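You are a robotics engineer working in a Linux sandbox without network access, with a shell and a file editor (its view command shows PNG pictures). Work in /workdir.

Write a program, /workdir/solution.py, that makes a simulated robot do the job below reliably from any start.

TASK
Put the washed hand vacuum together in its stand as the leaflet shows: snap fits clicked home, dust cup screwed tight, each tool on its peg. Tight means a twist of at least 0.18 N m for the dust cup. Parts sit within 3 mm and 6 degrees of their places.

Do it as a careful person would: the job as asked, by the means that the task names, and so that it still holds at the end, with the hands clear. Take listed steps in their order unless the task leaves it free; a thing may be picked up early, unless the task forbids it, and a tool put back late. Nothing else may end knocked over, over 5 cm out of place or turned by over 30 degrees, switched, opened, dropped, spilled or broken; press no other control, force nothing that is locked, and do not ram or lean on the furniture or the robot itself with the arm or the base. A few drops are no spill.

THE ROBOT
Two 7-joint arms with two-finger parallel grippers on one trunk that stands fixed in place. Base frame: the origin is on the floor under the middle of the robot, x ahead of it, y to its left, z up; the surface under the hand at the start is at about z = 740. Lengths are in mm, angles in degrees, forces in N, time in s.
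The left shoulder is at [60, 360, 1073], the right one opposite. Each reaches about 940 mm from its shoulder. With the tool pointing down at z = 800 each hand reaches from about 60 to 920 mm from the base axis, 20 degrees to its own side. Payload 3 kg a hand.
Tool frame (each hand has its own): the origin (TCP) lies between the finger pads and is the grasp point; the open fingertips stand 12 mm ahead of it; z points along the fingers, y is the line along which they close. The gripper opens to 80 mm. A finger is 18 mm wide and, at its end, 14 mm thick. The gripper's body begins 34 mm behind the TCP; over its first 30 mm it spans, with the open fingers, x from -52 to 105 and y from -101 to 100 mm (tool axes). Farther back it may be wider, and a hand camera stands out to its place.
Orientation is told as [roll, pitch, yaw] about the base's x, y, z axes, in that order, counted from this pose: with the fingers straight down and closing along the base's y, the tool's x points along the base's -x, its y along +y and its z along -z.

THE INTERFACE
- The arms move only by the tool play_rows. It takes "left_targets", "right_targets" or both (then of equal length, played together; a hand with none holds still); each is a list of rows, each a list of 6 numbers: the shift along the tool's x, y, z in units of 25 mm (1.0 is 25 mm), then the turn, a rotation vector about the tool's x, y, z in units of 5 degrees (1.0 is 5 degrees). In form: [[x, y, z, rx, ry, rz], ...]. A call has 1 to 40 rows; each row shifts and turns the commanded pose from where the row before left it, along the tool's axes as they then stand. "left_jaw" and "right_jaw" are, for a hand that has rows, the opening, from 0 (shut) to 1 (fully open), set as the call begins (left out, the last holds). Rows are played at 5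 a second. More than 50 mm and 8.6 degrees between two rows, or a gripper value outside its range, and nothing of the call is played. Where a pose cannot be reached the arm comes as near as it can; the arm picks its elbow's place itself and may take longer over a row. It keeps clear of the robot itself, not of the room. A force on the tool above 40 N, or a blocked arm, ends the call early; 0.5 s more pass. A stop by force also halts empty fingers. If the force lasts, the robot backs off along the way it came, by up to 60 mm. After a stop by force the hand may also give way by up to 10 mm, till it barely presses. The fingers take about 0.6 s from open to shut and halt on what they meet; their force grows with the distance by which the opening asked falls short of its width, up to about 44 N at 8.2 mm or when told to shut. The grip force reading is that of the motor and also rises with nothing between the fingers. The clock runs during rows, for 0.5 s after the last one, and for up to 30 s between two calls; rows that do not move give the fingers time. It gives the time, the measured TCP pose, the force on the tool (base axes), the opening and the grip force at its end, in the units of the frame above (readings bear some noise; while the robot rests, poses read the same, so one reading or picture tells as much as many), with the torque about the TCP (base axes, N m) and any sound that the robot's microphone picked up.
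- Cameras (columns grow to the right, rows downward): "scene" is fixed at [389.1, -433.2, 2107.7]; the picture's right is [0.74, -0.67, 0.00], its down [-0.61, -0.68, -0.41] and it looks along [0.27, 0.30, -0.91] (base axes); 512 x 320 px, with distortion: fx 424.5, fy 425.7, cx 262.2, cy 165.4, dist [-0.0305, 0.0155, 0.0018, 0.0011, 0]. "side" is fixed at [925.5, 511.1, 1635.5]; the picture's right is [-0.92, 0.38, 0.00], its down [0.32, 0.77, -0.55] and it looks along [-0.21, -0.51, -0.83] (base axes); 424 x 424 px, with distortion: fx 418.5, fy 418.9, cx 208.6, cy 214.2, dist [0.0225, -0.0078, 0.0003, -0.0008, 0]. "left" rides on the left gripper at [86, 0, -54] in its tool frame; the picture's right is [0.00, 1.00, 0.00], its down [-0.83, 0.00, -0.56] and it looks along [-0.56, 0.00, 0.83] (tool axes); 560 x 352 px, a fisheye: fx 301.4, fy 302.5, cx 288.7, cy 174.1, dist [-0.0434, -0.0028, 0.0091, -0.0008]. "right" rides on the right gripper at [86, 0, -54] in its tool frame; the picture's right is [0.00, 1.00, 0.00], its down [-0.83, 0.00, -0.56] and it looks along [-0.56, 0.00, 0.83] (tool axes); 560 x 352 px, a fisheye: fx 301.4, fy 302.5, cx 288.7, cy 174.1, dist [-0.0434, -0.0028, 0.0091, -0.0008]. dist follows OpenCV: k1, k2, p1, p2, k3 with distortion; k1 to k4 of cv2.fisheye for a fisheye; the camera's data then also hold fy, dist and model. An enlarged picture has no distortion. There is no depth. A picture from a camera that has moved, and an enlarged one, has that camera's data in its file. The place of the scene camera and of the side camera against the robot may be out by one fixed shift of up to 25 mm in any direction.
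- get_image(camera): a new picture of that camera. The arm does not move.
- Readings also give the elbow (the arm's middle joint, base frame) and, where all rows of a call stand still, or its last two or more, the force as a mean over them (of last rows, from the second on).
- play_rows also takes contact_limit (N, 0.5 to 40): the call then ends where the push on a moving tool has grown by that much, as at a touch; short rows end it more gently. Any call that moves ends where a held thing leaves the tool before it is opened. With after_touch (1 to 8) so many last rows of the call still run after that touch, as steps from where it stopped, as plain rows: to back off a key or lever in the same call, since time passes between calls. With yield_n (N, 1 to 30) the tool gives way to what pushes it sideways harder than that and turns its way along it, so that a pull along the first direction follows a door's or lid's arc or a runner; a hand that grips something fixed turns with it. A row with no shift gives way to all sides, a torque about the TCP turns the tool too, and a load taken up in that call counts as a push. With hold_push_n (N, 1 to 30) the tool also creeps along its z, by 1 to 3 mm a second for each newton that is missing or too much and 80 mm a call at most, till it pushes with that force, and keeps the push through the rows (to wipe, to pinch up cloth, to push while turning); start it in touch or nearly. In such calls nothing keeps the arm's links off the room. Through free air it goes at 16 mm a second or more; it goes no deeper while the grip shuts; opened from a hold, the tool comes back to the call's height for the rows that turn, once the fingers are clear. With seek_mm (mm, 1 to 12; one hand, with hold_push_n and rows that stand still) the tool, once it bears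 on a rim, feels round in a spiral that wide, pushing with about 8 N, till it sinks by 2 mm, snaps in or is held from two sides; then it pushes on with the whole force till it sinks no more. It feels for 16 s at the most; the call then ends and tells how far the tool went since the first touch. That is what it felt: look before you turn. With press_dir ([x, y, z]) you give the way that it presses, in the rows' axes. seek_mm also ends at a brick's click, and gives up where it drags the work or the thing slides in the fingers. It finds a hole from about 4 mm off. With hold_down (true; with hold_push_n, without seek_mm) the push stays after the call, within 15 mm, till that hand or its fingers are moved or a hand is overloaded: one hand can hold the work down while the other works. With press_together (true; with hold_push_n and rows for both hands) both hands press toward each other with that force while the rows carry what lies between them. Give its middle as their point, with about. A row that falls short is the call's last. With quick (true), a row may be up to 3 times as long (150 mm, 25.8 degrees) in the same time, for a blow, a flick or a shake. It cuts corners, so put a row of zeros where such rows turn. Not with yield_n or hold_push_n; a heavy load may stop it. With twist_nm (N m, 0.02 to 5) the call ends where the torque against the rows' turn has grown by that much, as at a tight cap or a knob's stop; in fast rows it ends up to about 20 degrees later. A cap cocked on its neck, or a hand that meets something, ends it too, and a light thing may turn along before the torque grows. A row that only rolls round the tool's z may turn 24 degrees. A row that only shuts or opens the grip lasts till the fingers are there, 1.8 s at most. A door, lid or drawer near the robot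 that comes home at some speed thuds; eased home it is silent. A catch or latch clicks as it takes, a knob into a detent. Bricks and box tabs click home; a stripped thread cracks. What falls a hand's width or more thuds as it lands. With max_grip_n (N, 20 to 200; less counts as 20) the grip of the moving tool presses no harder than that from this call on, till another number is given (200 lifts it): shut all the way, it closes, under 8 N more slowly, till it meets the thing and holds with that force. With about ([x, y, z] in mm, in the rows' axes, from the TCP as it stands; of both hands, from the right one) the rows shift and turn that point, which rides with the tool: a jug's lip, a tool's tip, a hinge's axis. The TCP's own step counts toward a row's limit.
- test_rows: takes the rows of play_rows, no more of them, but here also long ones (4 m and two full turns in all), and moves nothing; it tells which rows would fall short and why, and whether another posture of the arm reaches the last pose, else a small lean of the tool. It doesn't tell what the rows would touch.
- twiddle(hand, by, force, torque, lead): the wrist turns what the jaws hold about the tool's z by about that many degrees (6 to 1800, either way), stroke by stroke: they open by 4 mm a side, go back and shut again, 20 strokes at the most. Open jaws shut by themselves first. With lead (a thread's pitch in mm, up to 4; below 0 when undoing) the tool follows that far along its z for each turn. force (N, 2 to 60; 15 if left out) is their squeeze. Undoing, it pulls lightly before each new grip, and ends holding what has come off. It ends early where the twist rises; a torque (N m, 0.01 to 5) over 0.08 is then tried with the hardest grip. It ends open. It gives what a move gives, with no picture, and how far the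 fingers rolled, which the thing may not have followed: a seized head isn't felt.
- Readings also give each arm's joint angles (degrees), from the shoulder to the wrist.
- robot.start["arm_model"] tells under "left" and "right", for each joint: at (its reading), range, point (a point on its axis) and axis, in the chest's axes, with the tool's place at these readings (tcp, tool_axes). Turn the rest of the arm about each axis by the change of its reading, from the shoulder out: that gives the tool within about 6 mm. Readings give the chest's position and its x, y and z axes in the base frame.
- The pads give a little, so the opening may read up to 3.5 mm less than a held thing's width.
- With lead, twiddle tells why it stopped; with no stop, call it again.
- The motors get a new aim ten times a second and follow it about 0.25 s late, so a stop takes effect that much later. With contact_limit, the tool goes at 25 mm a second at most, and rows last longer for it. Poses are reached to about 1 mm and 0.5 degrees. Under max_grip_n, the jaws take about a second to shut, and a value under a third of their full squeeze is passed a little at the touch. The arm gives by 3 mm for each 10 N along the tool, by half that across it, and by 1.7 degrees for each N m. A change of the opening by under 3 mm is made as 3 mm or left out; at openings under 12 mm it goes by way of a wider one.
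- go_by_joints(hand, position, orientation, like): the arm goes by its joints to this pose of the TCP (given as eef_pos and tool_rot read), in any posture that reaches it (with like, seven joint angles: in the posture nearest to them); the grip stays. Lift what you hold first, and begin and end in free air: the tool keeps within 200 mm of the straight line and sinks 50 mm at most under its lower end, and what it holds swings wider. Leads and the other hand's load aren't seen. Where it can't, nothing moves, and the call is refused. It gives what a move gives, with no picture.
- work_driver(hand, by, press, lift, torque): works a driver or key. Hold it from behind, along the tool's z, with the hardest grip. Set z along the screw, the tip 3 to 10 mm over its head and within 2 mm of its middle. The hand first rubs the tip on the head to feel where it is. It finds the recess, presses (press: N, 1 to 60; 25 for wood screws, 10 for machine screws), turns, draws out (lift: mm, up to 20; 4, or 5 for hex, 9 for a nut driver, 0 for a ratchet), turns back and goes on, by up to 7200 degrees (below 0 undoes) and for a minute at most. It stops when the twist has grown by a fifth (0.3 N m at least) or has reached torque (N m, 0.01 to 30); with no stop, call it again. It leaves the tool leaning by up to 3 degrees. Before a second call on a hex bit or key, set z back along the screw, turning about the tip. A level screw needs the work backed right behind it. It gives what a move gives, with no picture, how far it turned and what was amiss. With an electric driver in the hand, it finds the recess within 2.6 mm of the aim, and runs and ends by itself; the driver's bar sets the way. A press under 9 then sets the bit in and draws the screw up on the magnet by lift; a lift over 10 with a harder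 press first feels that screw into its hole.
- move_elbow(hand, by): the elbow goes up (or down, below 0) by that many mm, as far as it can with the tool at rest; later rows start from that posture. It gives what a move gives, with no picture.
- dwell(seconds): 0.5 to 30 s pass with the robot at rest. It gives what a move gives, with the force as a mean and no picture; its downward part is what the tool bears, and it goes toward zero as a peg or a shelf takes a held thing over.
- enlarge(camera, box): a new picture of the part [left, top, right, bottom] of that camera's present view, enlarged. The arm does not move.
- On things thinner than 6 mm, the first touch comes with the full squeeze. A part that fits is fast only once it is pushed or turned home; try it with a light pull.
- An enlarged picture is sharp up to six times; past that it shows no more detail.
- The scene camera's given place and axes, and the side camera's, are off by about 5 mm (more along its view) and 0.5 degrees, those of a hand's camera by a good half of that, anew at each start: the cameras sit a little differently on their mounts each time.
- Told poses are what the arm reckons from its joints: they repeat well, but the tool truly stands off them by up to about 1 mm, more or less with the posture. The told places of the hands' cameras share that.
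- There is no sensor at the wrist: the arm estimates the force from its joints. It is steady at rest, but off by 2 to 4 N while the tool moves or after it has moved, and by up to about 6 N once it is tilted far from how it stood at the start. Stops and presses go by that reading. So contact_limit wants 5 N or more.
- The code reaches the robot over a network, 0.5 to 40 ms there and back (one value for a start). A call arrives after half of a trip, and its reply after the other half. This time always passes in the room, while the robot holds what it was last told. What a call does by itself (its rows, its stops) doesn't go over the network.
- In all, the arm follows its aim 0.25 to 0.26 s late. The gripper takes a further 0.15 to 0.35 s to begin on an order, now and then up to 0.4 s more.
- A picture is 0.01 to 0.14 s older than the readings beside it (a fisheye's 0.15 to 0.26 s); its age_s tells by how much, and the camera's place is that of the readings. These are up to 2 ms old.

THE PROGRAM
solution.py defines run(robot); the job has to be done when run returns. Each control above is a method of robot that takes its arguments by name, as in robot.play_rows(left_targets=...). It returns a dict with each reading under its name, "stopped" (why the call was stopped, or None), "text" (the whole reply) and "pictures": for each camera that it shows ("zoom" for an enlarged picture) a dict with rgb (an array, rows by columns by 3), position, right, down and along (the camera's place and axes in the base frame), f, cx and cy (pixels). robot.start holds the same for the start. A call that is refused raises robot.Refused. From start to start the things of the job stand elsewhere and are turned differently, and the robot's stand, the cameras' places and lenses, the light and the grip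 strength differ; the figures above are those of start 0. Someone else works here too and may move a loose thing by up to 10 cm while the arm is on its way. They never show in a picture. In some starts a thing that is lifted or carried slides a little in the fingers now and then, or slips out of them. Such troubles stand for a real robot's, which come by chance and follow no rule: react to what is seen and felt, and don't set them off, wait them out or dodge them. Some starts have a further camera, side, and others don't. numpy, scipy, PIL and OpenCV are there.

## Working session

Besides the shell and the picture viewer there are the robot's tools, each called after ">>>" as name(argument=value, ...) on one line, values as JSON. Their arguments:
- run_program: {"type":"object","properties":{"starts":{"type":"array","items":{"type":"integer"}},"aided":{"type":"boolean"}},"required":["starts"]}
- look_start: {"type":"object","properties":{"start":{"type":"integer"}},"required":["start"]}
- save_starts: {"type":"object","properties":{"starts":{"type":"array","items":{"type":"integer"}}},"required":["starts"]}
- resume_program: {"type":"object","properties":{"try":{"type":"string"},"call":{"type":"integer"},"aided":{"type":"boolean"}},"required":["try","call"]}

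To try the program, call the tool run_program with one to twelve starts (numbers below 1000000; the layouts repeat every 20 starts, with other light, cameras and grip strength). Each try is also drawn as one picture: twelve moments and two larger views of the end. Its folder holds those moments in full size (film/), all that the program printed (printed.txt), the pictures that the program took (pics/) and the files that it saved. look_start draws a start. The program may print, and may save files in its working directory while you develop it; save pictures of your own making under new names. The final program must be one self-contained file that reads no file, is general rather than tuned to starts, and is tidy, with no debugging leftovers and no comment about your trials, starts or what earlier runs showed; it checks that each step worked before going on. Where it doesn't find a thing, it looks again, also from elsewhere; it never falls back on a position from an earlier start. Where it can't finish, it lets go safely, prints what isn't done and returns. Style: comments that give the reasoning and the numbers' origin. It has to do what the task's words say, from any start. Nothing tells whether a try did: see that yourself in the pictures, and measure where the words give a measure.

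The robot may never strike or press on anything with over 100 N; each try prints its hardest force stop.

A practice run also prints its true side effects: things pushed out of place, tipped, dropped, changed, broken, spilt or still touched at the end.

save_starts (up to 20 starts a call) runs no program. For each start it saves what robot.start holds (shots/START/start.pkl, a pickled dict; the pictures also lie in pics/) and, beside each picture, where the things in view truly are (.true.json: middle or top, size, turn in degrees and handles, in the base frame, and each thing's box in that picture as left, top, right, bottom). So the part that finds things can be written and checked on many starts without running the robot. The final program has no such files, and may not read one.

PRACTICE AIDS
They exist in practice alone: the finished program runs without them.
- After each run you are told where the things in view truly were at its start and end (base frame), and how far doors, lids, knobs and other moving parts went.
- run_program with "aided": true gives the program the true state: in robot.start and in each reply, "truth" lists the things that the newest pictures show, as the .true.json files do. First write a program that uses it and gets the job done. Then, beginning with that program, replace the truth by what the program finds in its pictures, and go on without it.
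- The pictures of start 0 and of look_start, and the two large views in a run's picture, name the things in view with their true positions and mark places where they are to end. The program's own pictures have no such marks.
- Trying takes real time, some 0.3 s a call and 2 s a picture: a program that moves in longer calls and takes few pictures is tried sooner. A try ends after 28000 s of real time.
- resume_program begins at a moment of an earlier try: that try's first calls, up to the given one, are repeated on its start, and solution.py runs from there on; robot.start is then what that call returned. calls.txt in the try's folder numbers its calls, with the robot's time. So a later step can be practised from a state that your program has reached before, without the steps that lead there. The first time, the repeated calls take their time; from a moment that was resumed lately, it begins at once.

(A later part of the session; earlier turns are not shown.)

```bash
cd /workdir && cat src/20_solids* src/25_cat* src/26_parts* src/27_hand*
```

```text
# ======================================================================================
# Shapes
# ======================================================================================

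class Solid:
    """A turned body round the z axis.

    The outline is a closed list of (radius, height, paint), running up the outside and down the
    inside; the paint is that of the band that begins there. Two more numbers in a row pull that
    section apart along x and y into a rounded rectangle (flat nozzles, plates).
    """
    CELL, PAD = 0.25, 8.0       # grid and border of the distance map of the section

    def __init__(self, outline, at=(0, 0, 0), spacing=1.5):
        self.at = np.array(at, float)
        self.rows = np.array([(r, z, *(more or (0, 0))) for r, z, _, *more in outline], float)
        self.paints = [row[2] for row in outline]
        self._map_section()
        self._sample_surface(spacing)

    def _map_section(self):
        r, z = self.rows[:, 0], self.rows[:, 1]
        self.floor = z.min() - self.PAD
        size = np.array([z.max() + self.PAD - self.floor, r.max() + 2 * self.PAD]) / self.CELL
        mask = np.zeros(size.astype(int) + 1, np.uint8)
        # The section is drawn across the axis, so that the axis doesn't count as a surface.
        corners = np.c_[np.where(r > 0, r + self.PAD, 0), z - self.floor] / self.CELL
        cv2.fillPoly(mask, [np.round(corners).astype(np.int32)], 1)
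        outside, inside = (cv2.distanceTransform(m, cv2.DIST_L2, 5) for m in (1 - mask, mask))
        self.section = (outside - np.maximum(inside - 1, 0)) * self.CELL
        outer = self.rows[r > 0]
        self.stretch = outer[np.argsort(outer[:, 1], kind="stable")][:, 1:] if outer[:, 2:].any() else None

    def distance(self, points):
        """Distance of points from the surface, below zero inside."""
        x, y, z = np.moveaxis(points - self.at, -1, 0)
        if self.stretch is not None:
            heights, along_x, along_y = self.stretch.T
            x = np.maximum(np.abs(x) - np.interp(z, heights, along_x), 0)
            y = np.maximum(np.abs(y) - np.interp(z, heights, along_y), 0)
        row, col = (z - self.floor) / self.CELL, (np.hypot(x, y) + self.PAD) / self.CELL
        i, j = np.clip(row, 0, self.section.shape[0] - 1), np.minimum(col, self.section.shape[1] - 1)
        near = self.section[(i + 0.5).astype(int), (j + 0.5).astype(int)]
        beyond = np.hypot(row - i, col - j) * self.CELL
        return np.where(beyond > 0, np.maximum(np.hypot(near, beyond), near + 0.8 * beyond), near)

    def _sample_surface(self, spacing):
        """Points on the edges of a fine mesh, each with the normals of the two faces that meet there."""
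        quarter = np.linspace(0, 90, 13)
        phi = np.radians(np.concatenate([quarter + 90 * k for k in range(4)]))
        corner = np.repeat([[1, 1], [-1, 1], [-1, -1], [1, -1]], len(quarter), axis=0)
        ray = np.c_[np.cos(phi), np.sin(phi)]
        mesh = np.array([np.c_[r * ray + corner * (max(ex, 1e-3), max(ey, 1e-3)), np.full(len(phi), z)]
                         for r, z, ex, ey in self.rows]) + self.at
        round_ = np.roll(mesh, -1, 1) - mesh
        up = np.roll(mesh, -1, 0) - mesh
        normal = unit(np.cross(unit(round_) + unit(np.roll(round_, -1, 0)), up + np.roll(up, -1, 1)))
        edges, faces = [], []
        for i, (r, *_) in enumerate(self.rows):
            if r > 0:
                length = np.r_[0, np.cumsum(np.linalg.norm(round_[i], axis=1))]
                s = np.arange(spacing / 2, length[-1], spacing)
                k = np.searchsorted(length, s) - 1
                tangent = unit(round_[i, k])
                sharp = (np.sum(normal[i, k] * normal[i - 1, k], 1) < math.cos(math.radians(28))) \
                    | (self.paints[i] != self.paints[i - 1])
                edges.append((mesh[i, k] + tangent * (s - length[k])[:, None], tangent,
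                              normal[i, k], normal[i - 1, k], sharp, np.full(len(k), i)))
            if r > 0 or self.rows[(i + 1) % len(self.rows), 0] > 0:
                count = math.ceil(np.linalg.norm(up[i], axis=1).max() / spacing)
                for share in (np.arange(count) + 0.5) / count:
                    points = mesh[i] + share * up[i]
                    edges.append((points, unit(up[i]), normal[i], np.roll(normal[i], 1, 0),
                                  np.zeros(len(phi), bool), np.full(len(phi), i + share)))
                    for part in np.arange(0.5, 8) / 8:
                        faces.append((points + part * (round_[i] + share * (np.roll(up[i], -1, 0) - up[i])),
                                      normal[i], np.full(len(phi), list(PAINTS).index(self.paints[i])),
                                      np.linalg.norm(round_[i] * (1 - share) + round_[(i + 1) % len(mesh)] * share, axis=1)
                                      * np.linalg.norm(up[i], axis=1) / count))
        self.edges = [np.concatenate(column) for column in zip(*edges)]
        self.faces = [np.concatenate(column) for column in zip(*faces)]


class Shape:
    """One or more solids that make up a thing."""

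    def __init__(self, *solids):
        self.solids = solids
        self.edge_at, self.tangent, self.normal_a, self.normal_b, self.sharp, self.row = (
            np.concatenate(column) for column in zip(*(s.edges for s in solids)))
        at, normal, paint, area = (np.concatenate(column) for column in zip(*(s.faces for s in solids)))
        # 1200 points spread by area serve for colours and for clearances.
        pick = np.searchsorted(np.cumsum(area) / area.sum(), np.random.default_rng(0).random(1200))
        self.skin, self.skin_normal, self.skin_paint = at[pick], normal[pick], paint[pick]
        low, high = self.edge_at.min(0), self.edge_at.max(0)
        self.middle, self.height = (low + high) / 2, high[2]
        self.bound = np.linalg.norm(self.edge_at - self.middle, axis=1).max()
        self.radius = np.hypot(*self.edge_at[:, :2].T).max()
        self.round = len(solids) == 1 and solids[0].stretch is None
        self.sketches = {}

    def distance(self, points):
        return np.min([s.distance(points) for s in self.solids], axis=0)

    def blocks(self, points, eye):
        """Which of the points the shape hides from the eye (all in its own frame)."""
        ray = unit(eye - points)
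        along = np.sum((self.middle - points) * ray, 1)
        half = np.sqrt(np.maximum(self.bound ** 2 - np.sum((self.middle - points) ** 2, 1) + along ** 2, 0))
        go, stop = np.maximum(along - half, 0.8), np.minimum(along + half, np.linalg.norm(eye - points, axis=1))
        hidden = np.zeros(len(points), bool)
        live = np.flatnonzero(go < stop)
        while len(live):
            gap = self.distance(points[live] + go[live, None] * ray[live])
            hidden[live[gap < -0.2]] = True
            go[live] += np.maximum(0.8 * gap, 1.0)
            live = live[(gap >= -0.2) & (go[live] < stop[live])]
        return hidden

    def edges_seen_from(self, eye):
        """Indices of the edge points that show: outlines, creases and changes of paint."""
        sight = eye - self.edge_at
        a, b = np.sum(sight * self.normal_a, 1) > 0, np.sum(sight * self.normal_b, 1) > 0
        index = np.flatnonzero((a != b) | (self.sharp & a))
        return index[~self.blocks(self.edge_at[index], eye)]

    def skin_seen_from(self, eye):
        facing = np.sum(unit(eye - self.skin) * self.skin_normal, 1)
        index = np.flatnonzero(facing > 0.35)
        return index[~self.blocks(self.skin[index], eye)]

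    def sketch(self, direction):
        """A few edge points and skin points that show from about this direction, for the coarse search."""
        key = tuple(np.round(4 * unit(direction)))
        if key not in self.sketches:
            eye = self.middle + 400 * unit(np.array(key))
            edges = np.random.default_rng(0).permutation(self.edges_seen_from(eye))
            self.sketches[key] = edges[:60], self.skin_seen_from(eye)[:30]
        return self.sketches[key]

    def rests(self):
        """The ways the shape can rest on a flat top, standing first: poses with its middle over the origin."""
        rests, weight = [], self.skin.mean(0)
        for roll in (0,) if self.round else (0, 90):
            turns = [turn(Y, tilt) @ turn(Z, roll) for tilt in range(0, 181, 2)]
            height = np.array([((weight - self.edge_at) @ T[2, :3]).max() for T in turns])
            for k in np.flatnonzero(height <= minimum_filter(height, 9, mode="mirror")):
                if roll == 0 or 0 < k < len(turns) - 1:
                    middle = apply(turns[k], self.middle)
                    rests.append(shift(-middle[0], -middle[1], -(self.edge_at @ turns[k][2, :3]).min()) @ turns[k])
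        return rests


# How each paint looks against the table top, which is the white card for every picture. The numbers
# are logarithms: brightness, red over green, blue over green, then the spread of brightness and of hue.
PAINTS = dict(
    black=(-1.3, 0.0, 0.02, 0.27, 0.08), dark=(-1.0, 0.0, 0.0, 0.45, 0.07), grey=(-0.52, -0.01, 0.03, 0.22, 0.06),
    steel=(-0.45, 0.03, -0.01, 0.4, 0.07), striped=(-0.5, 0.03, -0.02, 0.35, 0.07), white=(-0.2, 0.02, -0.01, 0.28, 0.06),
    gold=(-0.75, 0.15, -0.4, 0.3, 0.13), orange=(-0.8, 0.55, -0.52, 0.3, 0.13), wood=(-0.5, 0.2, -0.31, 0.3, 0.08),
    blue=(-1.0, -0.4, 0.45, 0.55, 0.18), teal=(-1.1, -0.5, 0.0, 0.3, 0.2))

# Outlines as (radius, height, paint), measured in enlarged pictures of the parts. Each part stands
# as it does in the finished vacuum, with its foot at height 0.
SOCKET_X = -95                                                      # along the stand, from its middle
PEG_X = dict(tube=-25, crevice=20, brush=65, mattress=110)          # the leaflet's view from above
TOOL_BORE = [(0, 22, "dark"), (9.5, 22, "dark")]
OUTLINES = dict(
    battery=[(0, 0, "black"), (23, 0, "black"), (24.4, 1.4, "black"), (24.4, 58, "black"), (18.9, 58, "black"),
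             (18.9, 66, "black"), (17.5, 68, "black"), (12, 68, "gold"), (8, 68, "black"), (0, 68, "black")],
    motor=[(0, 12, "dark"), (19.2, 12, "dark"), (19.2, 2, "dark"), (20.3, 0, "white"), (24.4, 0, "white"),
           (24.4, 17.5, "striped"), (24.4, 27.5, "white"), (24.4, 55, "white"), (20, 55, "grey"), (20, 69.4, "grey"),
           (19.6, 70, "grey"), (6, 70, "grey"), (6, 78.7, "grey"), (4.5, 82, "grey"), (0, 82, "grey")],
    ring=[(20.8, 0, "orange"), (24.4, 0, "orange"), (24.4, 5, "orange"), (20.8, 5, "orange")],
    filter=[(0, 14, "dark"), (6.1, 14, "dark"), (6.1, 2, "dark"), (7.4, 0, "grey"), (12.6, 0, "grey"),
            (12.6, 4.2, "white"), (12.6, 36, "grey"), (12.6, 38.4, "grey"), (11.5, 40, "grey"), (0, 40, "grey")],
    foam=[(13, 0, "blue"), (16.3, 0, "blue"), (16.3, 36, "blue"), (13, 36, "blue")],
    strainer=[(0, 42, "dark"), (17.5, 42, "dark"), (17.5, 0, "steel"), (19.4, 0, "steel"), (19.4, 42.6, "steel"),
              (18.4, 45, "steel"), (0, 45, "steel")],
    cup=[(21.5, 0, "dark"), (24.5, 0, "dark"), (24.5, 7, "grey"), (24.5, 62.3, "grey"), (13.8, 62.3, "grey"),
         (13.8, 70.3, "grey"), (12.5, 72, "grey"), (7.8, 72, "dark"), (7.8, 60, "grey"), (21.5, 60, "grey")],
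    cone=[(16, 0, "white"), (24.5, 0, "white"), (24.5, 12, "white"), (10.8, 29, "white"), (9, 29, "white"),
          (9, 38, "white"), (6.4, 38, "dark"), (6.4, 11, "dark"), (14.5, 11, "dark")],
    tube=[(10, 0, "white"), (12.5, 0, "white"), (12.5, 24, "white"), (11.5, 85, "white"), (9, 85, "white"),
          (9, 100, "white"), (6.3, 100, "dark"), (6.3, 22, "dark"), (9.5, 22, "dark")],
    crevice=TOOL_BORE + [(10, 0, "black"), (12.4, 0, "black"), (12.4, 24, "black"), (4.7, 40, "black", 6.8, 1.2),
                         (3.1, 85, "black", 7.3, 0.9), (0, 85, "black")],
    brush=TOOL_BORE + [(10, 0, "teal"), (12.4, 0, "teal"), (12.4, 24, "teal"), (14.9, 32, "teal"), (13.5, 32, "black"),
                       (16.4, 52, "black"), (0, 52, "black")],
    mattress=TOOL_BORE + [(10, 0, "grey"), (12.4, 0, "grey"), (12.4, 24, "grey"), (4.3, 52, "grey", 2.7, 23),
                          (4.3, 58, "grey", 2.7, 23), (0, 58, "grey")],
    boss=[(0, 0, "wood"), (21.5, 0, "wood"), (21.5, 12, "wood"), (20.4, 12, "wood"), (18, 16, "wood"), (0, 16, "wood")])
PLATE = [(0, 0, "grey"), (20, 0, "grey", 120, 40), (20, 18, "grey", 120, 40), (18, 20, "grey", 120, 40), (0, 20, "grey")]
SOCKET = [(25.3, 20, "grey"), (31.4, 20, "grey"), (29.5, 46, "grey"), (26.9, 46, "dark")]
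PEG = [(0, 20, "grey"), (9, 20, "grey"), (9, 36.5, "grey"), (7, 41, "grey"), (0, 41, "grey")]
TRAY = [(0, 0, "wood"), (10, 0, "wood", 100, 125), (10, 10, "wood", 100, 125), (5, 10, "wood", 100, 125),
        (5, 6, "wood", 100, 125), (0, 6, "wood")]


def panel(width, length, thickness, middle):
    half = (width / 2 - 1, length / 2 - 1)
    return Solid([(0, 0, "white"), (1, 0, "white", *half), (1, thickness, "white", *half), (0, thickness, "white")],
                 (*middle, 0), spacing=5)


SHAPES = {name: Shape(Solid(outline)) for name, outline in OUTLINES.items()}
SHAPES["tray"] = Shape(Solid(TRAY, spacing=4))
SHAPES["stand"] = Shape(Solid(PLATE, spacing=3), Solid(SOCKET, (SOCKET_X, 0, 0)),
                        *(Solid(PEG, (x, 0, 0)) for x in PEG_X.values()))
# The leaflet is an A3 board that leans back; the inner panels stand for the lines of its printed grid.
SHAPES["leaflet"] = Shape(panel(420, 297, 2, (0, 148.5)), panel(404, 86, 2.6, (0, 138)), panel(202, 258, 2.6, (0, 138)),
                          panel(404, 258, 2.3, (0, 138)), panel(92, 39, 2.6, (151, 43)))
LEAFLET_LEAN = turn(X, 60)

# onto: what the part is lined up with. seat: height of its foot over the stand's underside when it is
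# home. travel: how far above that it first reaches over what is there. snaps: it has to be pressed.
# pinches: heights on the part at which the pads may take it, best first; a second number is the
# heading along which the fingers must close on a flat nozzle.
Part = namedtuple("Part", "onto seat travel snaps pinches")
PARTS = dict(       # in the leaflet's order; the tools from the outermost peg in, so none is reached over
    battery=Part("stand", 20, 26, False, (46, 36, 26)),
    motor=Part("battery", 78, 10, True, (48, 38, 28, 18)),
    ring=Part("motor", 133, 27, False, (-0.5, 7.8)),
    filter=Part("motor", 148, 12, True, (24, 17, 31)),
    foam=Part("filter", 148, 40, False, (30, 22)),
    strainer=Part("foam", 148, 40, False, (34, 24)),
    cup=Part("motor", 142, 51, False, (50, 40, 28, 18)),
    cone=Part("cup", 201, 10, True, (8.5, 35.5)),
    mattress=Part("stand", 20, 21, False, ((56, 90), (56, 0))),
    brush=Part("stand", 20, 21, False, (40, 17)),
    crevice=Part("stand", 20, 21, False, ((70, 0), (58, 0), (76, 0))),
    tube=Part("stand", 20, 21, False, (72, 91.5, 56)))
EITHER_WAY_UP = ("ring", "foam")
CUP_THREAD = 4.0        # mm: the thread's pitch, and about how far the cup sinks from its first turn to tight

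TABLE_Z = 740.0
FLOORS = dict(tray=6, stand=20)                 # how high things stand on these
BOSS_SEAT = 12                                  # the ring waits on a boss, this far over its tray's floor
WORK_AREA = ((450, 990), (-620, 620))           # x and y of the table within the arms' reach
OVERHEAD = 865.0                                # above this, no loose part can be met (the tube is 100 mm tall)


# ======================================================================================
# The hand's own shape, in its tool frame
# ======================================================================================

DOWN = pose(np.diag([-1.0, 1.0, -1.0]))     # the tool at roll, pitch and yaw zero
PAD = 6.0               # parts are pinched this far ahead of the TCP, so the fingertips overhang by 6 mm only
MOUNT_SLACK = np.array([3, 3, 5, 0.006, 0.006, 0.006])      # a hand camera's told error: mm, then radians

# Boxes as [low corner, high corner]: the palm, a bracket, the camera and its rod.
BODY_BOXES = np.array([[[-22, -101, -108], [22, 101, -34]], [[-52, -17, -82], [-22, 17, -44]],
                       [[72, -15, -82], [110, 15, -44]], [[22, -8, -98], [80, 8, -64]]], float)
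# One finger from its pad's face outward: it grows wider and thicker toward the palm.
FINGER_BOXES = np.array([[[-9, 0, -6.5], [9, 14, 12]], [[-10.5, 3, -22], [10.5, 22, -6.5]],
                         [[-13, 3, -34], [13, 27, -22]]], float)
# Balls as (x, y, z, radius) for the wrist. The arms are mirror images, so its bump is on both sides here.
WRIST_BALLS = np.array([[0, 0, -125, 48], [-38, 38, -128, 36], [-38, -38, -128, 36], [0, 0, -170, 52], [0, 0, -215, 52]])


def finger_boxes(opening):
    one = FINGER_BOXES + (0, opening / 2, 0)
    return np.concatenate([one, np.sort(one * (1, -1, 1), axis=1)])


def box_balls(boxes, spacing, margin):
    """Small balls all over the boxes' faces; their radius is the distance to keep."""
    balls = []
    for low, high in boxes:
        marks = [np.linspace(a, b, math.ceil((b - a) / spacing) + 1) for a, b in zip(low, high)]
        grid = np.stack(np.meshgrid(*marks), -1).reshape(-1, 3)
        faces = grid[np.any(np.isclose(grid, low) | np.isclose(grid, high), 1)]
        balls.append(np.c_[faces, np.full(len(faces), margin)])
    return np.concatenate(balls)


@functools.lru_cache(maxsize=None)
def hand_balls(opening):
    """The whole hand. Parts are known to about 1 mm; the body, far from the pinch, gets more room."""
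    return np.concatenate([box_balls(finger_boxes(opening), 6, 1.2), box_balls(BODY_BOXES, 11, 5),
                           WRIST_BALLS + (0, 0, 0, 5)])


def placed(balls, poses):
    """Balls given in the tool frame, at each of the tool's poses."""
    centres = balls[:, :3] @ poses[:, :3, :3].transpose(0, 2, 1) + poses[:, None, :3, 3]
    return np.concatenate([centres, np.broadcast_to(balls[:, 3:], (*centres.shape[:2], 1))], 2)


def gaps(balls, others):
    """The room between each of the balls and each of the others."""
    return np.linalg.norm(balls[..., None, :3] - others[:, :3], axis=-1) - balls[..., 3:] - others[:, 3]


def raised(T, mm):
    return shift(0, 0, mm) @ T
```

```bash
cd /workdir && cat src/30_views* src/35_finder*
```

```text
# ======================================================================================
# Pictures, and fitting shapes to their edges
# ======================================================================================

SIGHT = 410.0       # farther off, a pixel of a plain view covers well over a millimetre, and the view is slanted
SEEN = 0.45         # in an enlarged view a thing shows 0.55 to 0.9 of its edges; chance edges give up to 0.35


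class Thing:
    def __init__(self, name, T):
        self.name, self.shape, self.T = name, SHAPES[name], T

    @property
    def centre(self):
        return apply(self.T, self.shape.middle)

    @property
    def axis(self):
        return self.T[:3, 2]

    @property
    def skin(self):
        return apply(self.T, self.shape.skin)

    @property
    def foot(self):
        return apply(self.T, self.shape.edge_at)[:, 2].min()

    def distance(self, points):
        return self.shape.distance(apply(inverse(self.T), points))


class Mount:
    """How far a hand camera truly sits off its told place (found by the calibration)."""

    def __init__(self):
        self.T = np.eye(4)


class View:
    """A picture from a hand camera, with the pose and the opening of that hand."""

    def __init__(self, picture, mount, tool, opening):
        self.picture, self.mount, self.tool, self.opening = picture, mount, tool, opening
        u, _, v = np.linalg.svd(np.c_[picture["right"], picture["down"], picture["along"]])
        self.told = pose(u @ v, picture["position"])
        self.rgb = np.asarray(picture["rgb"])
        self.kept = {}

    @property
    def T(self):
        return self.told @ self.mount.T

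    @property
    def eye(self):
        return self.T[:3, 3]

    def pixels(self, points):
        p = self.picture
        x, y, z = np.moveaxis(apply(inverse(self.T).astype(points.dtype), points), -1, 0)
        if p.get("model") == "fisheye":
            r = np.hypot(x, y) + 1e-6
            theta = np.minimum(np.arctan2(r, z), 1.4)
            k, t2 = [float(v) for v in p["dist"]], theta * theta
            s = theta * (1 + t2 * (k[0] + t2 * (k[1] + t2 * (k[2] + t2 * k[3])))) / r
        else:
            s = 1 / np.maximum(z, 1e-3)
        return np.stack([p["f"] * x * s + p["cx"], p.get("fy", p["f"]) * y * s + p["cy"]], -1)

    def within(self, uv, border=3):
        rows, cols = self.rgb.shape[:2]
        u, v = uv[..., 0], uv[..., 1]
        return (u > border) & (u < cols - 1 - border) & (v > border) & (v < rows - 1 - border)

    def behind_hand(self, points):
        """Which points the hand's own fingers and body hide, with 1.5 mm to spare."""
        back = inverse(self.tool)
        eye = apply(back, self.eye)
        ray = apply(back, points) - eye
        ray[np.abs(ray) < 1e-6] = 1e-6
        hidden = np.zeros(len(points), bool)
        for low, high in np.concatenate([finger_boxes(self.opening), BODY_BOXES[:1]]):
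            a, b = (low - 1.5 - eye) / ray, (high + 1.5 - eye) / ray
            enter, leave = np.minimum(a, b).max(1), np.maximum(a, b).min(1)
            hidden |= (enter < leave) & (enter < 1) & (leave > 0)
        return hidden

    def shows(self, points, others=()):
        seen = self.within(self.pixels(points)) & ~self.behind_hand(points)
        for other in others:
            back = inverse(other.T)
            seen[seen] = ~other.shape.blocks(apply(back, points[seen]), apply(back, self.eye))
        return seen

    def tones(self, blur):
        """The picture on a scale that lifts the dark tones, so that black parts keep their edges."""
        if blur not in self.kept:
            self.kept[blur] = cv2.GaussianBlur(100 * np.log(self.rgb.astype(np.float32) + 40), (0, 0), blur)
        return self.kept[blur]

    def paints(self):
        """For each pixel, how well (0 to 1) it matches each paint."""
        if "paints" not in self.kept:
            red, green, blue = np.moveaxis(np.log(cv2.GaussianBlur(self.rgb.astype(np.float32), (0, 0), 1) + 10), 2, 0)
            cues = np.dstack([(red + green + blue) / 3, red - green, blue - green])
            spots = np.dstack(np.meshgrid(*(np.arange(*span, 15.0) for span in WORK_AREA), TABLE_Z)).reshape(-1, 3)
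            u, v = self.pixels(spots[self.shows(spots)]).astype(int).T
            # The table is what isn't wood-coloured, and of that the brighter part.
            table = cues[v, u][cues[v, u, 1] - cues[v, u, 2] < 0.35]
            cues -= np.median(table[table[:, 0] >= np.percentile(table[:, 0], 40)], 0)
            self.kept["paints"] = np.dstack([
                np.exp(-0.5 * np.sum(((cues - np.float32(look)) / np.float32([light, hue, hue])) ** 2, 2))
                for *look, light, hue in PAINTS.values()])
        return self.kept["paints"]

    def edges_near(self, points, tangents, reach):
        """Looks across each model edge, `reach` mm to either side.

        Gives the direction in space in which it looked, and for 31 places along it the offset in mm
        and the strength (0 to 1) of the picture edge there.
        """
        uv = self.pixels(points)
        slopes = np.stack([self.pixels(points + 0.1 * e) - uv for e in np.eye(3)], 1) / 0.1
        along = unit(np.einsum("nk,nkj->nj", tangents, slopes))
        across = along[:, ::-1] * (1, -1)
        direction = np.einsum("nkj,nj->nk", slopes, across)
        scale = np.maximum(np.linalg.norm(direction, axis=1), 1e-3)         # pixels per mm
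        step = max(0.5, reach * np.median(scale) / 15)
        blur = 1.0 if step < 1.4 else 2.0 if step < 2.8 else 4.0
        places = np.arange(-17, 18) * step
        profile = 0
        for aside in (-2.0, 0.0, 2.0):
            at = (uv[:, None] + places[:, None] * across[:, None] + aside * along[:, None]).astype(np.float32)
            profile = profile + cv2.remap(self.tones(blur), at[..., 0], at[..., 1], cv2.INTER_LINEAR,
                                          borderMode=cv2.BORDER_REPLICATE) / 3
        contrast = np.sqrt(np.mean((profile[:, 2:] - profile[:, :-2]) ** 2, 2)) / (2 * step) * 2.5 * math.hypot(blur, 1)
        left, middle, right = contrast[:, :-2], contrast[:, 1:-1], contrast[:, 2:]
        peak = (middle > left) & (middle >= right)
        fine = 0.5 * (left - right) / np.minimum(left + right - 2 * middle, -1e-6)
        offset = (places[2:-2] + np.clip(fine, -0.5, 0.5) * step) / scale[:, None]
        # A step of 8 on this scale is 8 % in brightness: plain to see, and well above the grain.
        return unit(direction), offset, np.where(peak, middle ** 2 / (middle ** 2 + 8.0 ** 2), 0)


def visible_edges(thing, view, others=()):
    index = thing.shape.edges_seen_from(apply(inverse(thing.T), view.eye))
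    others = [o for o in others if o is not thing]
    return index[view.shows(apply(thing.T, thing.shape.edge_at[index]), others)]


def fit(things, views, slack, others=(), reaches=(3.0, 1.5, 0.8), mounts=(), axes=np.eye(3)):
    """Moves the things till their edges lie on those of the pictures.

    slack gives for each thing how far its pose may be out (mm along the three axes, then degrees
    about them). The places of the cameras in `mounts` are fitted too. Returns for each thing the
    share of its visible edge points that found an edge within half of the last reach.
    """
    spread = np.concatenate([np.asarray(s, float) * (1, 1, 1, *[math.radians(1)] * 3) for s in slack]
                            + [MOUNT_SLACK] * len(mounts))
    moved = np.zeros(len(spread))
    found = [0.0] * len(things)
    for reach in reaches:
        blocks = []
        for (k, thing), view in itertools.product(enumerate(things), views):
            if np.linalg.norm(thing.centre - view.eye) > SIGHT + thing.shape.bound:
                continue
            index = visible_edges(thing, view, [*things, *others])
            if len(index) < 10:
                continue
            points = apply(thing.T, thing.shape.edge_at[index])
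            direction, offset, strength = view.edges_near(points, thing.shape.tangent[index] @ thing.T[:3, :3].T, reach)
            slope = np.zeros((len(index), len(spread) // 6, 6))
            slope[:, k] = np.c_[direction @ axes, np.cross(points - thing.centre, direction) @ axes]
            if view.mount in mounts:
                own = view.T[:3, :3]
                slope[:, len(things) + mounts.index(view.mount)] = -np.c_[
                    direction @ own, np.cross(points - view.eye, direction) @ own]
            blocks.append((slope.reshape(len(index), -1) * spread, offset, strength, np.full(len(index), k)))
        if not blocks:
            break
        slope, offset, strength, owner = (np.concatenate(column) for column in zip(*blocks))
        step = np.zeros(len(spread))        # in units of the slack, so that the prior is the identity
        for width in reach * np.array([0.6, 0.5, 0.4, 0.33, 0.27, 0.27]):
            miss = offset - (slope @ step)[:, None]
            vote = strength * np.exp(-0.5 * (miss / width) ** 2)
            share = vote / (vote.sum(1, keepdims=True) + 0.1)
            # Neighbouring points err together, so each counts as a measurement good to 1 mm only.
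            weight = share.sum(1)
            step = np.linalg.solve(slope.T @ (slope * weight[:, None]) + np.eye(len(step)),
                                   slope.T @ np.sum(share * offset, 1) - moved)
        moved += step
        miss = offset - (slope @ step)[:, None]
        hit = np.max(strength * np.exp(-0.5 * (2 * miss / reach) ** 2), 1)
        changes = (step * spread).reshape(-1, 6)
        for k, thing in enumerate(things):
            thing.T = about(nudge((changes[k].reshape(2, 3) @ axes.T).ravel()), thing.centre) @ thing.T
            found[k] = hit[owner == k].mean() if np.any(owner == k) else 0.0
        for mount, change in zip(mounts, changes[len(things):]):
            mount.T = mount.T @ nudge(change)
    return found


def refit(thing, views, slack, others=(), axes=np.eye(3)):
    """Fits one thing with a narrow, a middling and a wide search, and keeps what the pictures bear out best.

    A wide search alone could lock onto a neighbouring edge although the thing is just where it was thought.
    """
    others, trials = [o for o in others if o is not thing], []
    for handicap, scale, reaches in ((0, 1, (1.5, 0.8, 0.8)), (0.02, 2, (3, 1.5, 0.8, 0.8)), (0.05, 5, (9, 5, 2.5, 1.3, 0.8))):
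        trial = Thing(thing.name, thing.T)
        share, = fit([trial], views, [scale * np.array(slack)], others, reaches, axes=axes)
        trials.append((share - handicap, share, trial.T))
    _, share, thing.T = max(trials, key=lambda trial: trial[0])
    return share


# ======================================================================================
# Finding things anywhere on the table
# ======================================================================================

class Plan:
    """A view redrawn as if its camera looked straight down.

    In such a picture, moving a thing over the table shifts each of its points in proportion, so a
    whole grid of places can be tried at once. Its layers hold the evidence (below zero: against) for
    edges in 8 directions and for each paint; where the view shows nothing they are zero.
    """
    HALF = 420      # mm round the spot under the camera; farther out the view is too slanted

    def __init__(self, view, step):
        self.view, self.eye, self.cell = view, view.eye, step / 3
        marks = np.arange(-self.HALF, self.HALF, self.cell)
        self.size = len(marks)
        spots = np.stack(np.broadcast_arrays(self.eye[0] + marks[:, None], self.eye[1] + marks, TABLE_Z), -1)
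        uv = view.pixels(spots).astype(np.float32)
        shown = view.shows(spots[::3, ::3].reshape(-1, 3)).reshape(spots[::3, ::3].shape[:2])
        shown = cv2.erode(cv2.resize(shown.astype(np.uint8), uv.shape[:2]), np.ones((5, 5)), borderValue=0)
        tones = cv2.remap(view.tones(1.0 if self.cell < 2 else 2.0), uv, None, cv2.INTER_LINEAR)
        dx, dy = np.gradient(tones, axis=(0, 1))
        xx, xy, yy = ((a * b).mean(2) for a, b in ((dx, dx), (dx, dy), (dy, dy)))
        # Strong edges saturate, and a step counts for less where there are steps all round it.
        level = xx + yy + cv2.GaussianBlur(xx + yy, (0, 0), 3) / 2 + 1.5 ** 2
        layers = []
        for direction in np.arange(8) * np.pi / 8:      # of the edge; the step runs across it
            across = (yy - xx) * math.cos(2 * direction) - 2 * xy * math.sin(2 * direction)
            match = np.maximum(across, 0) ** 3 / (xx + yy + 1e-3) ** 2 / level
            layers.append(1.5 * cv2.GaussianBlur(cv2.dilate(match, np.ones((3, 3))), (0, 0), 0.8) - 0.45)
        paints = cv2.remap(view.paints(), uv, None, cv2.INTER_NEAREST)
        layers += list(np.moveaxis(np.sqrt(paints), 2, 0) - 0.55)
        self.layers = (np.array(layers) * (100 * shown)).astype(np.int8).ravel()

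    def evidence(self, shape, T, offsets):
        """How well the shape fits at T, moved by each of the offsets in x (rows) and in y (columns)."""
        edges, skin = shape.sketch(apply(inverse(T), self.eye) - shape.middle)
        sight = apply(T, np.concatenate([shape.edge_at[edges], shape.skin[skin]])) - self.eye
        tangent = shape.tangent[edges] @ T[:3, :3].T
        along = tangent[:, :2] - sight[:len(edges), :2] * (tangent[:, 2] / sight[:len(edges), 2])[:, None]
        layer = np.concatenate([np.round(np.arctan2(along[:, 1], along[:, 0]) * 8 / np.pi).astype(int) % 8,
                                8 + shape.skin_paint[skin]])
        zoom = ((TABLE_Z - self.eye[2]) / self.cell / sight[:, 2])[:, None, None]
        index = np.clip((sight[:, :2, None] + offsets) * zoom + self.HALF / self.cell + 0.5, 0, self.size - 1).astype(np.int32)
        rows = (layer[:, None].astype(np.int32) * self.size + index[:, 0]) * self.size
        return self.layers.take(rows[:, :, None] + index[:, 1, None, :]).sum(0, dtype=np.int32) / (100 * len(layer))


def surface_under(spots, supports):
    """Height of the table, of a tray's floor or of the stand's plate under these spots."""
    height = np.full(spots.shape[:-1], TABLE_Z, float)
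    for support in supports:
        inside = support.distance(np.concatenate([spots[..., :2], np.full((*height.shape, 1), TABLE_Z + 3)], -1)) < 0
        height[inside] = TABLE_Z + FLOORS[support.name]
    return height


def all_headings(shape, rests, step):
    """The rests at headings so close that the thing's ends are never out by much more than `step`."""
    poses = []
    for rest in rests:
        upright = abs(rest[2, 2]) > 0.999
        reach = shape.radius if upright else shape.bound
        count = 1 if upright and shape.round else 2 * math.ceil(math.pi * reach / (2.6 * step))
        poses += [turn(Z, 360 * k / count) @ rest for k in range(count)]
    return poses


def candidates(name, poses, plans, count, supports=(), possible=lambda spots: spots[..., 0] > 0):
    """The likeliest places of a thing, from trying each of the poses on a grid over the table."""
    shape, step = SHAPES[name], 3 * plans[0].cell
    offsets = step * (np.arange(18) - 8.5)
    found = []
    for x, y in itertools.product(*(np.arange(low + 9 * step, high + 9 * step, 18 * step) for low, high in WORK_AREA)):
        middle = np.array([x, y, TABLE_Z + 30.0])
        near = [p for p in plans if np.hypot(*(middle - p.eye)[:2]) < Plan.HALF - 80
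                and p.view.within(p.view.pixels(middle), -30)]
        spots = np.dstack(np.broadcast_arrays(x + offsets[:, None], y + offsets))
        floor = surface_under(spots, supports)
        allowed = possible(np.dstack([spots, floor]))
        levels = [(z, allowed & (floor == z)) for z in np.unique(floor[allowed])]
        if name == "ring":
            levels += [(z + BOSS_SEAT, there) for z, there in levels]
        for (z, there), T in itertools.product(levels if near else (), poses):
            score = sum(p.evidence(shape, shift(x, y, z) @ T, offsets) for p in near) / math.sqrt(len(near)) - 9 * ~there
            best = np.unravel_index(np.argmax(score), score.shape)
            found.append((score[best], Thing(name, shift(*spots[best], z) @ T)))
    kept = []
    for _, thing in sorted(found, key=lambda item: -item[0]):
        if all(np.linalg.norm(thing.centre - k.centre) > 4 * step or apart(thing.T, k.T)[1] > 50 for k in kept):
            kept.append(thing)
        if len(kept) == count:
            break
    return kept


def best_views(thing, views, count=4):
    """The nearest views that show the thing."""
    showing = [v for v in views if v.shows(thing.skin[:40]).mean() > (0.6 if thing.name in PARTS else 0.2)
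               and np.linalg.norm(v.eye - thing.centre) < SIGHT + thing.shape.bound]
    return sorted(showing, key=lambda v: np.linalg.norm(v.eye - thing.centre))[:count]


def colour_match(thing, views, others):
    matches = [np.zeros(1)]
    for view in views:
        index = thing.shape.skin_seen_from(apply(inverse(thing.T), view.eye))[:80]
        index = index[view.shows(apply(thing.T, thing.shape.skin[index]), [o for o in others if o is not thing])]
        u, v = np.round(view.pixels(apply(thing.T, thing.shape.skin[index]))).astype(int).T
        matches.append(np.sqrt(view.paints()[v, u, thing.shape.skin_paint[index]]))
    return np.concatenate(matches).mean()


def wrong_end(thing, view):
    """The filter's two ends differ only in the hole. Tells whether the one in view belies the pose."""
    foot_in_view = apply(inverse(thing.T), view.eye)[2] < thing.shape.middle[2]
    rim = np.array([(math.cos(a), math.sin(a), 0) for a in np.arange(48) * np.pi / 24])
    points = apply(thing.T, 6.8 * rim + (0, 0, 0 if foot_in_view else thing.shape.height))
    _, offset, strength = view.edges_near(points, np.cross(Z, rim) @ thing.T[:3, :3].T, 1.5)
    hole = np.max(strength * (np.abs(offset) < 1.5), 1).mean() > 0.3
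    return hole != foot_in_view


def resting_slack(thing, mm):
    """What may be unknown about a thing that rests on something: mostly its place and its heading."""
    if abs(thing.axis[2]) < 0.99:
        return mm, mm, 1.5, 2, 2, 3 * mm       # it may lie across a rim
    return mm, mm, 0.2, 0.1, 0.1, 0.01 if thing.shape.round else 120 * mm / max(thing.shape.radius, 20)
```

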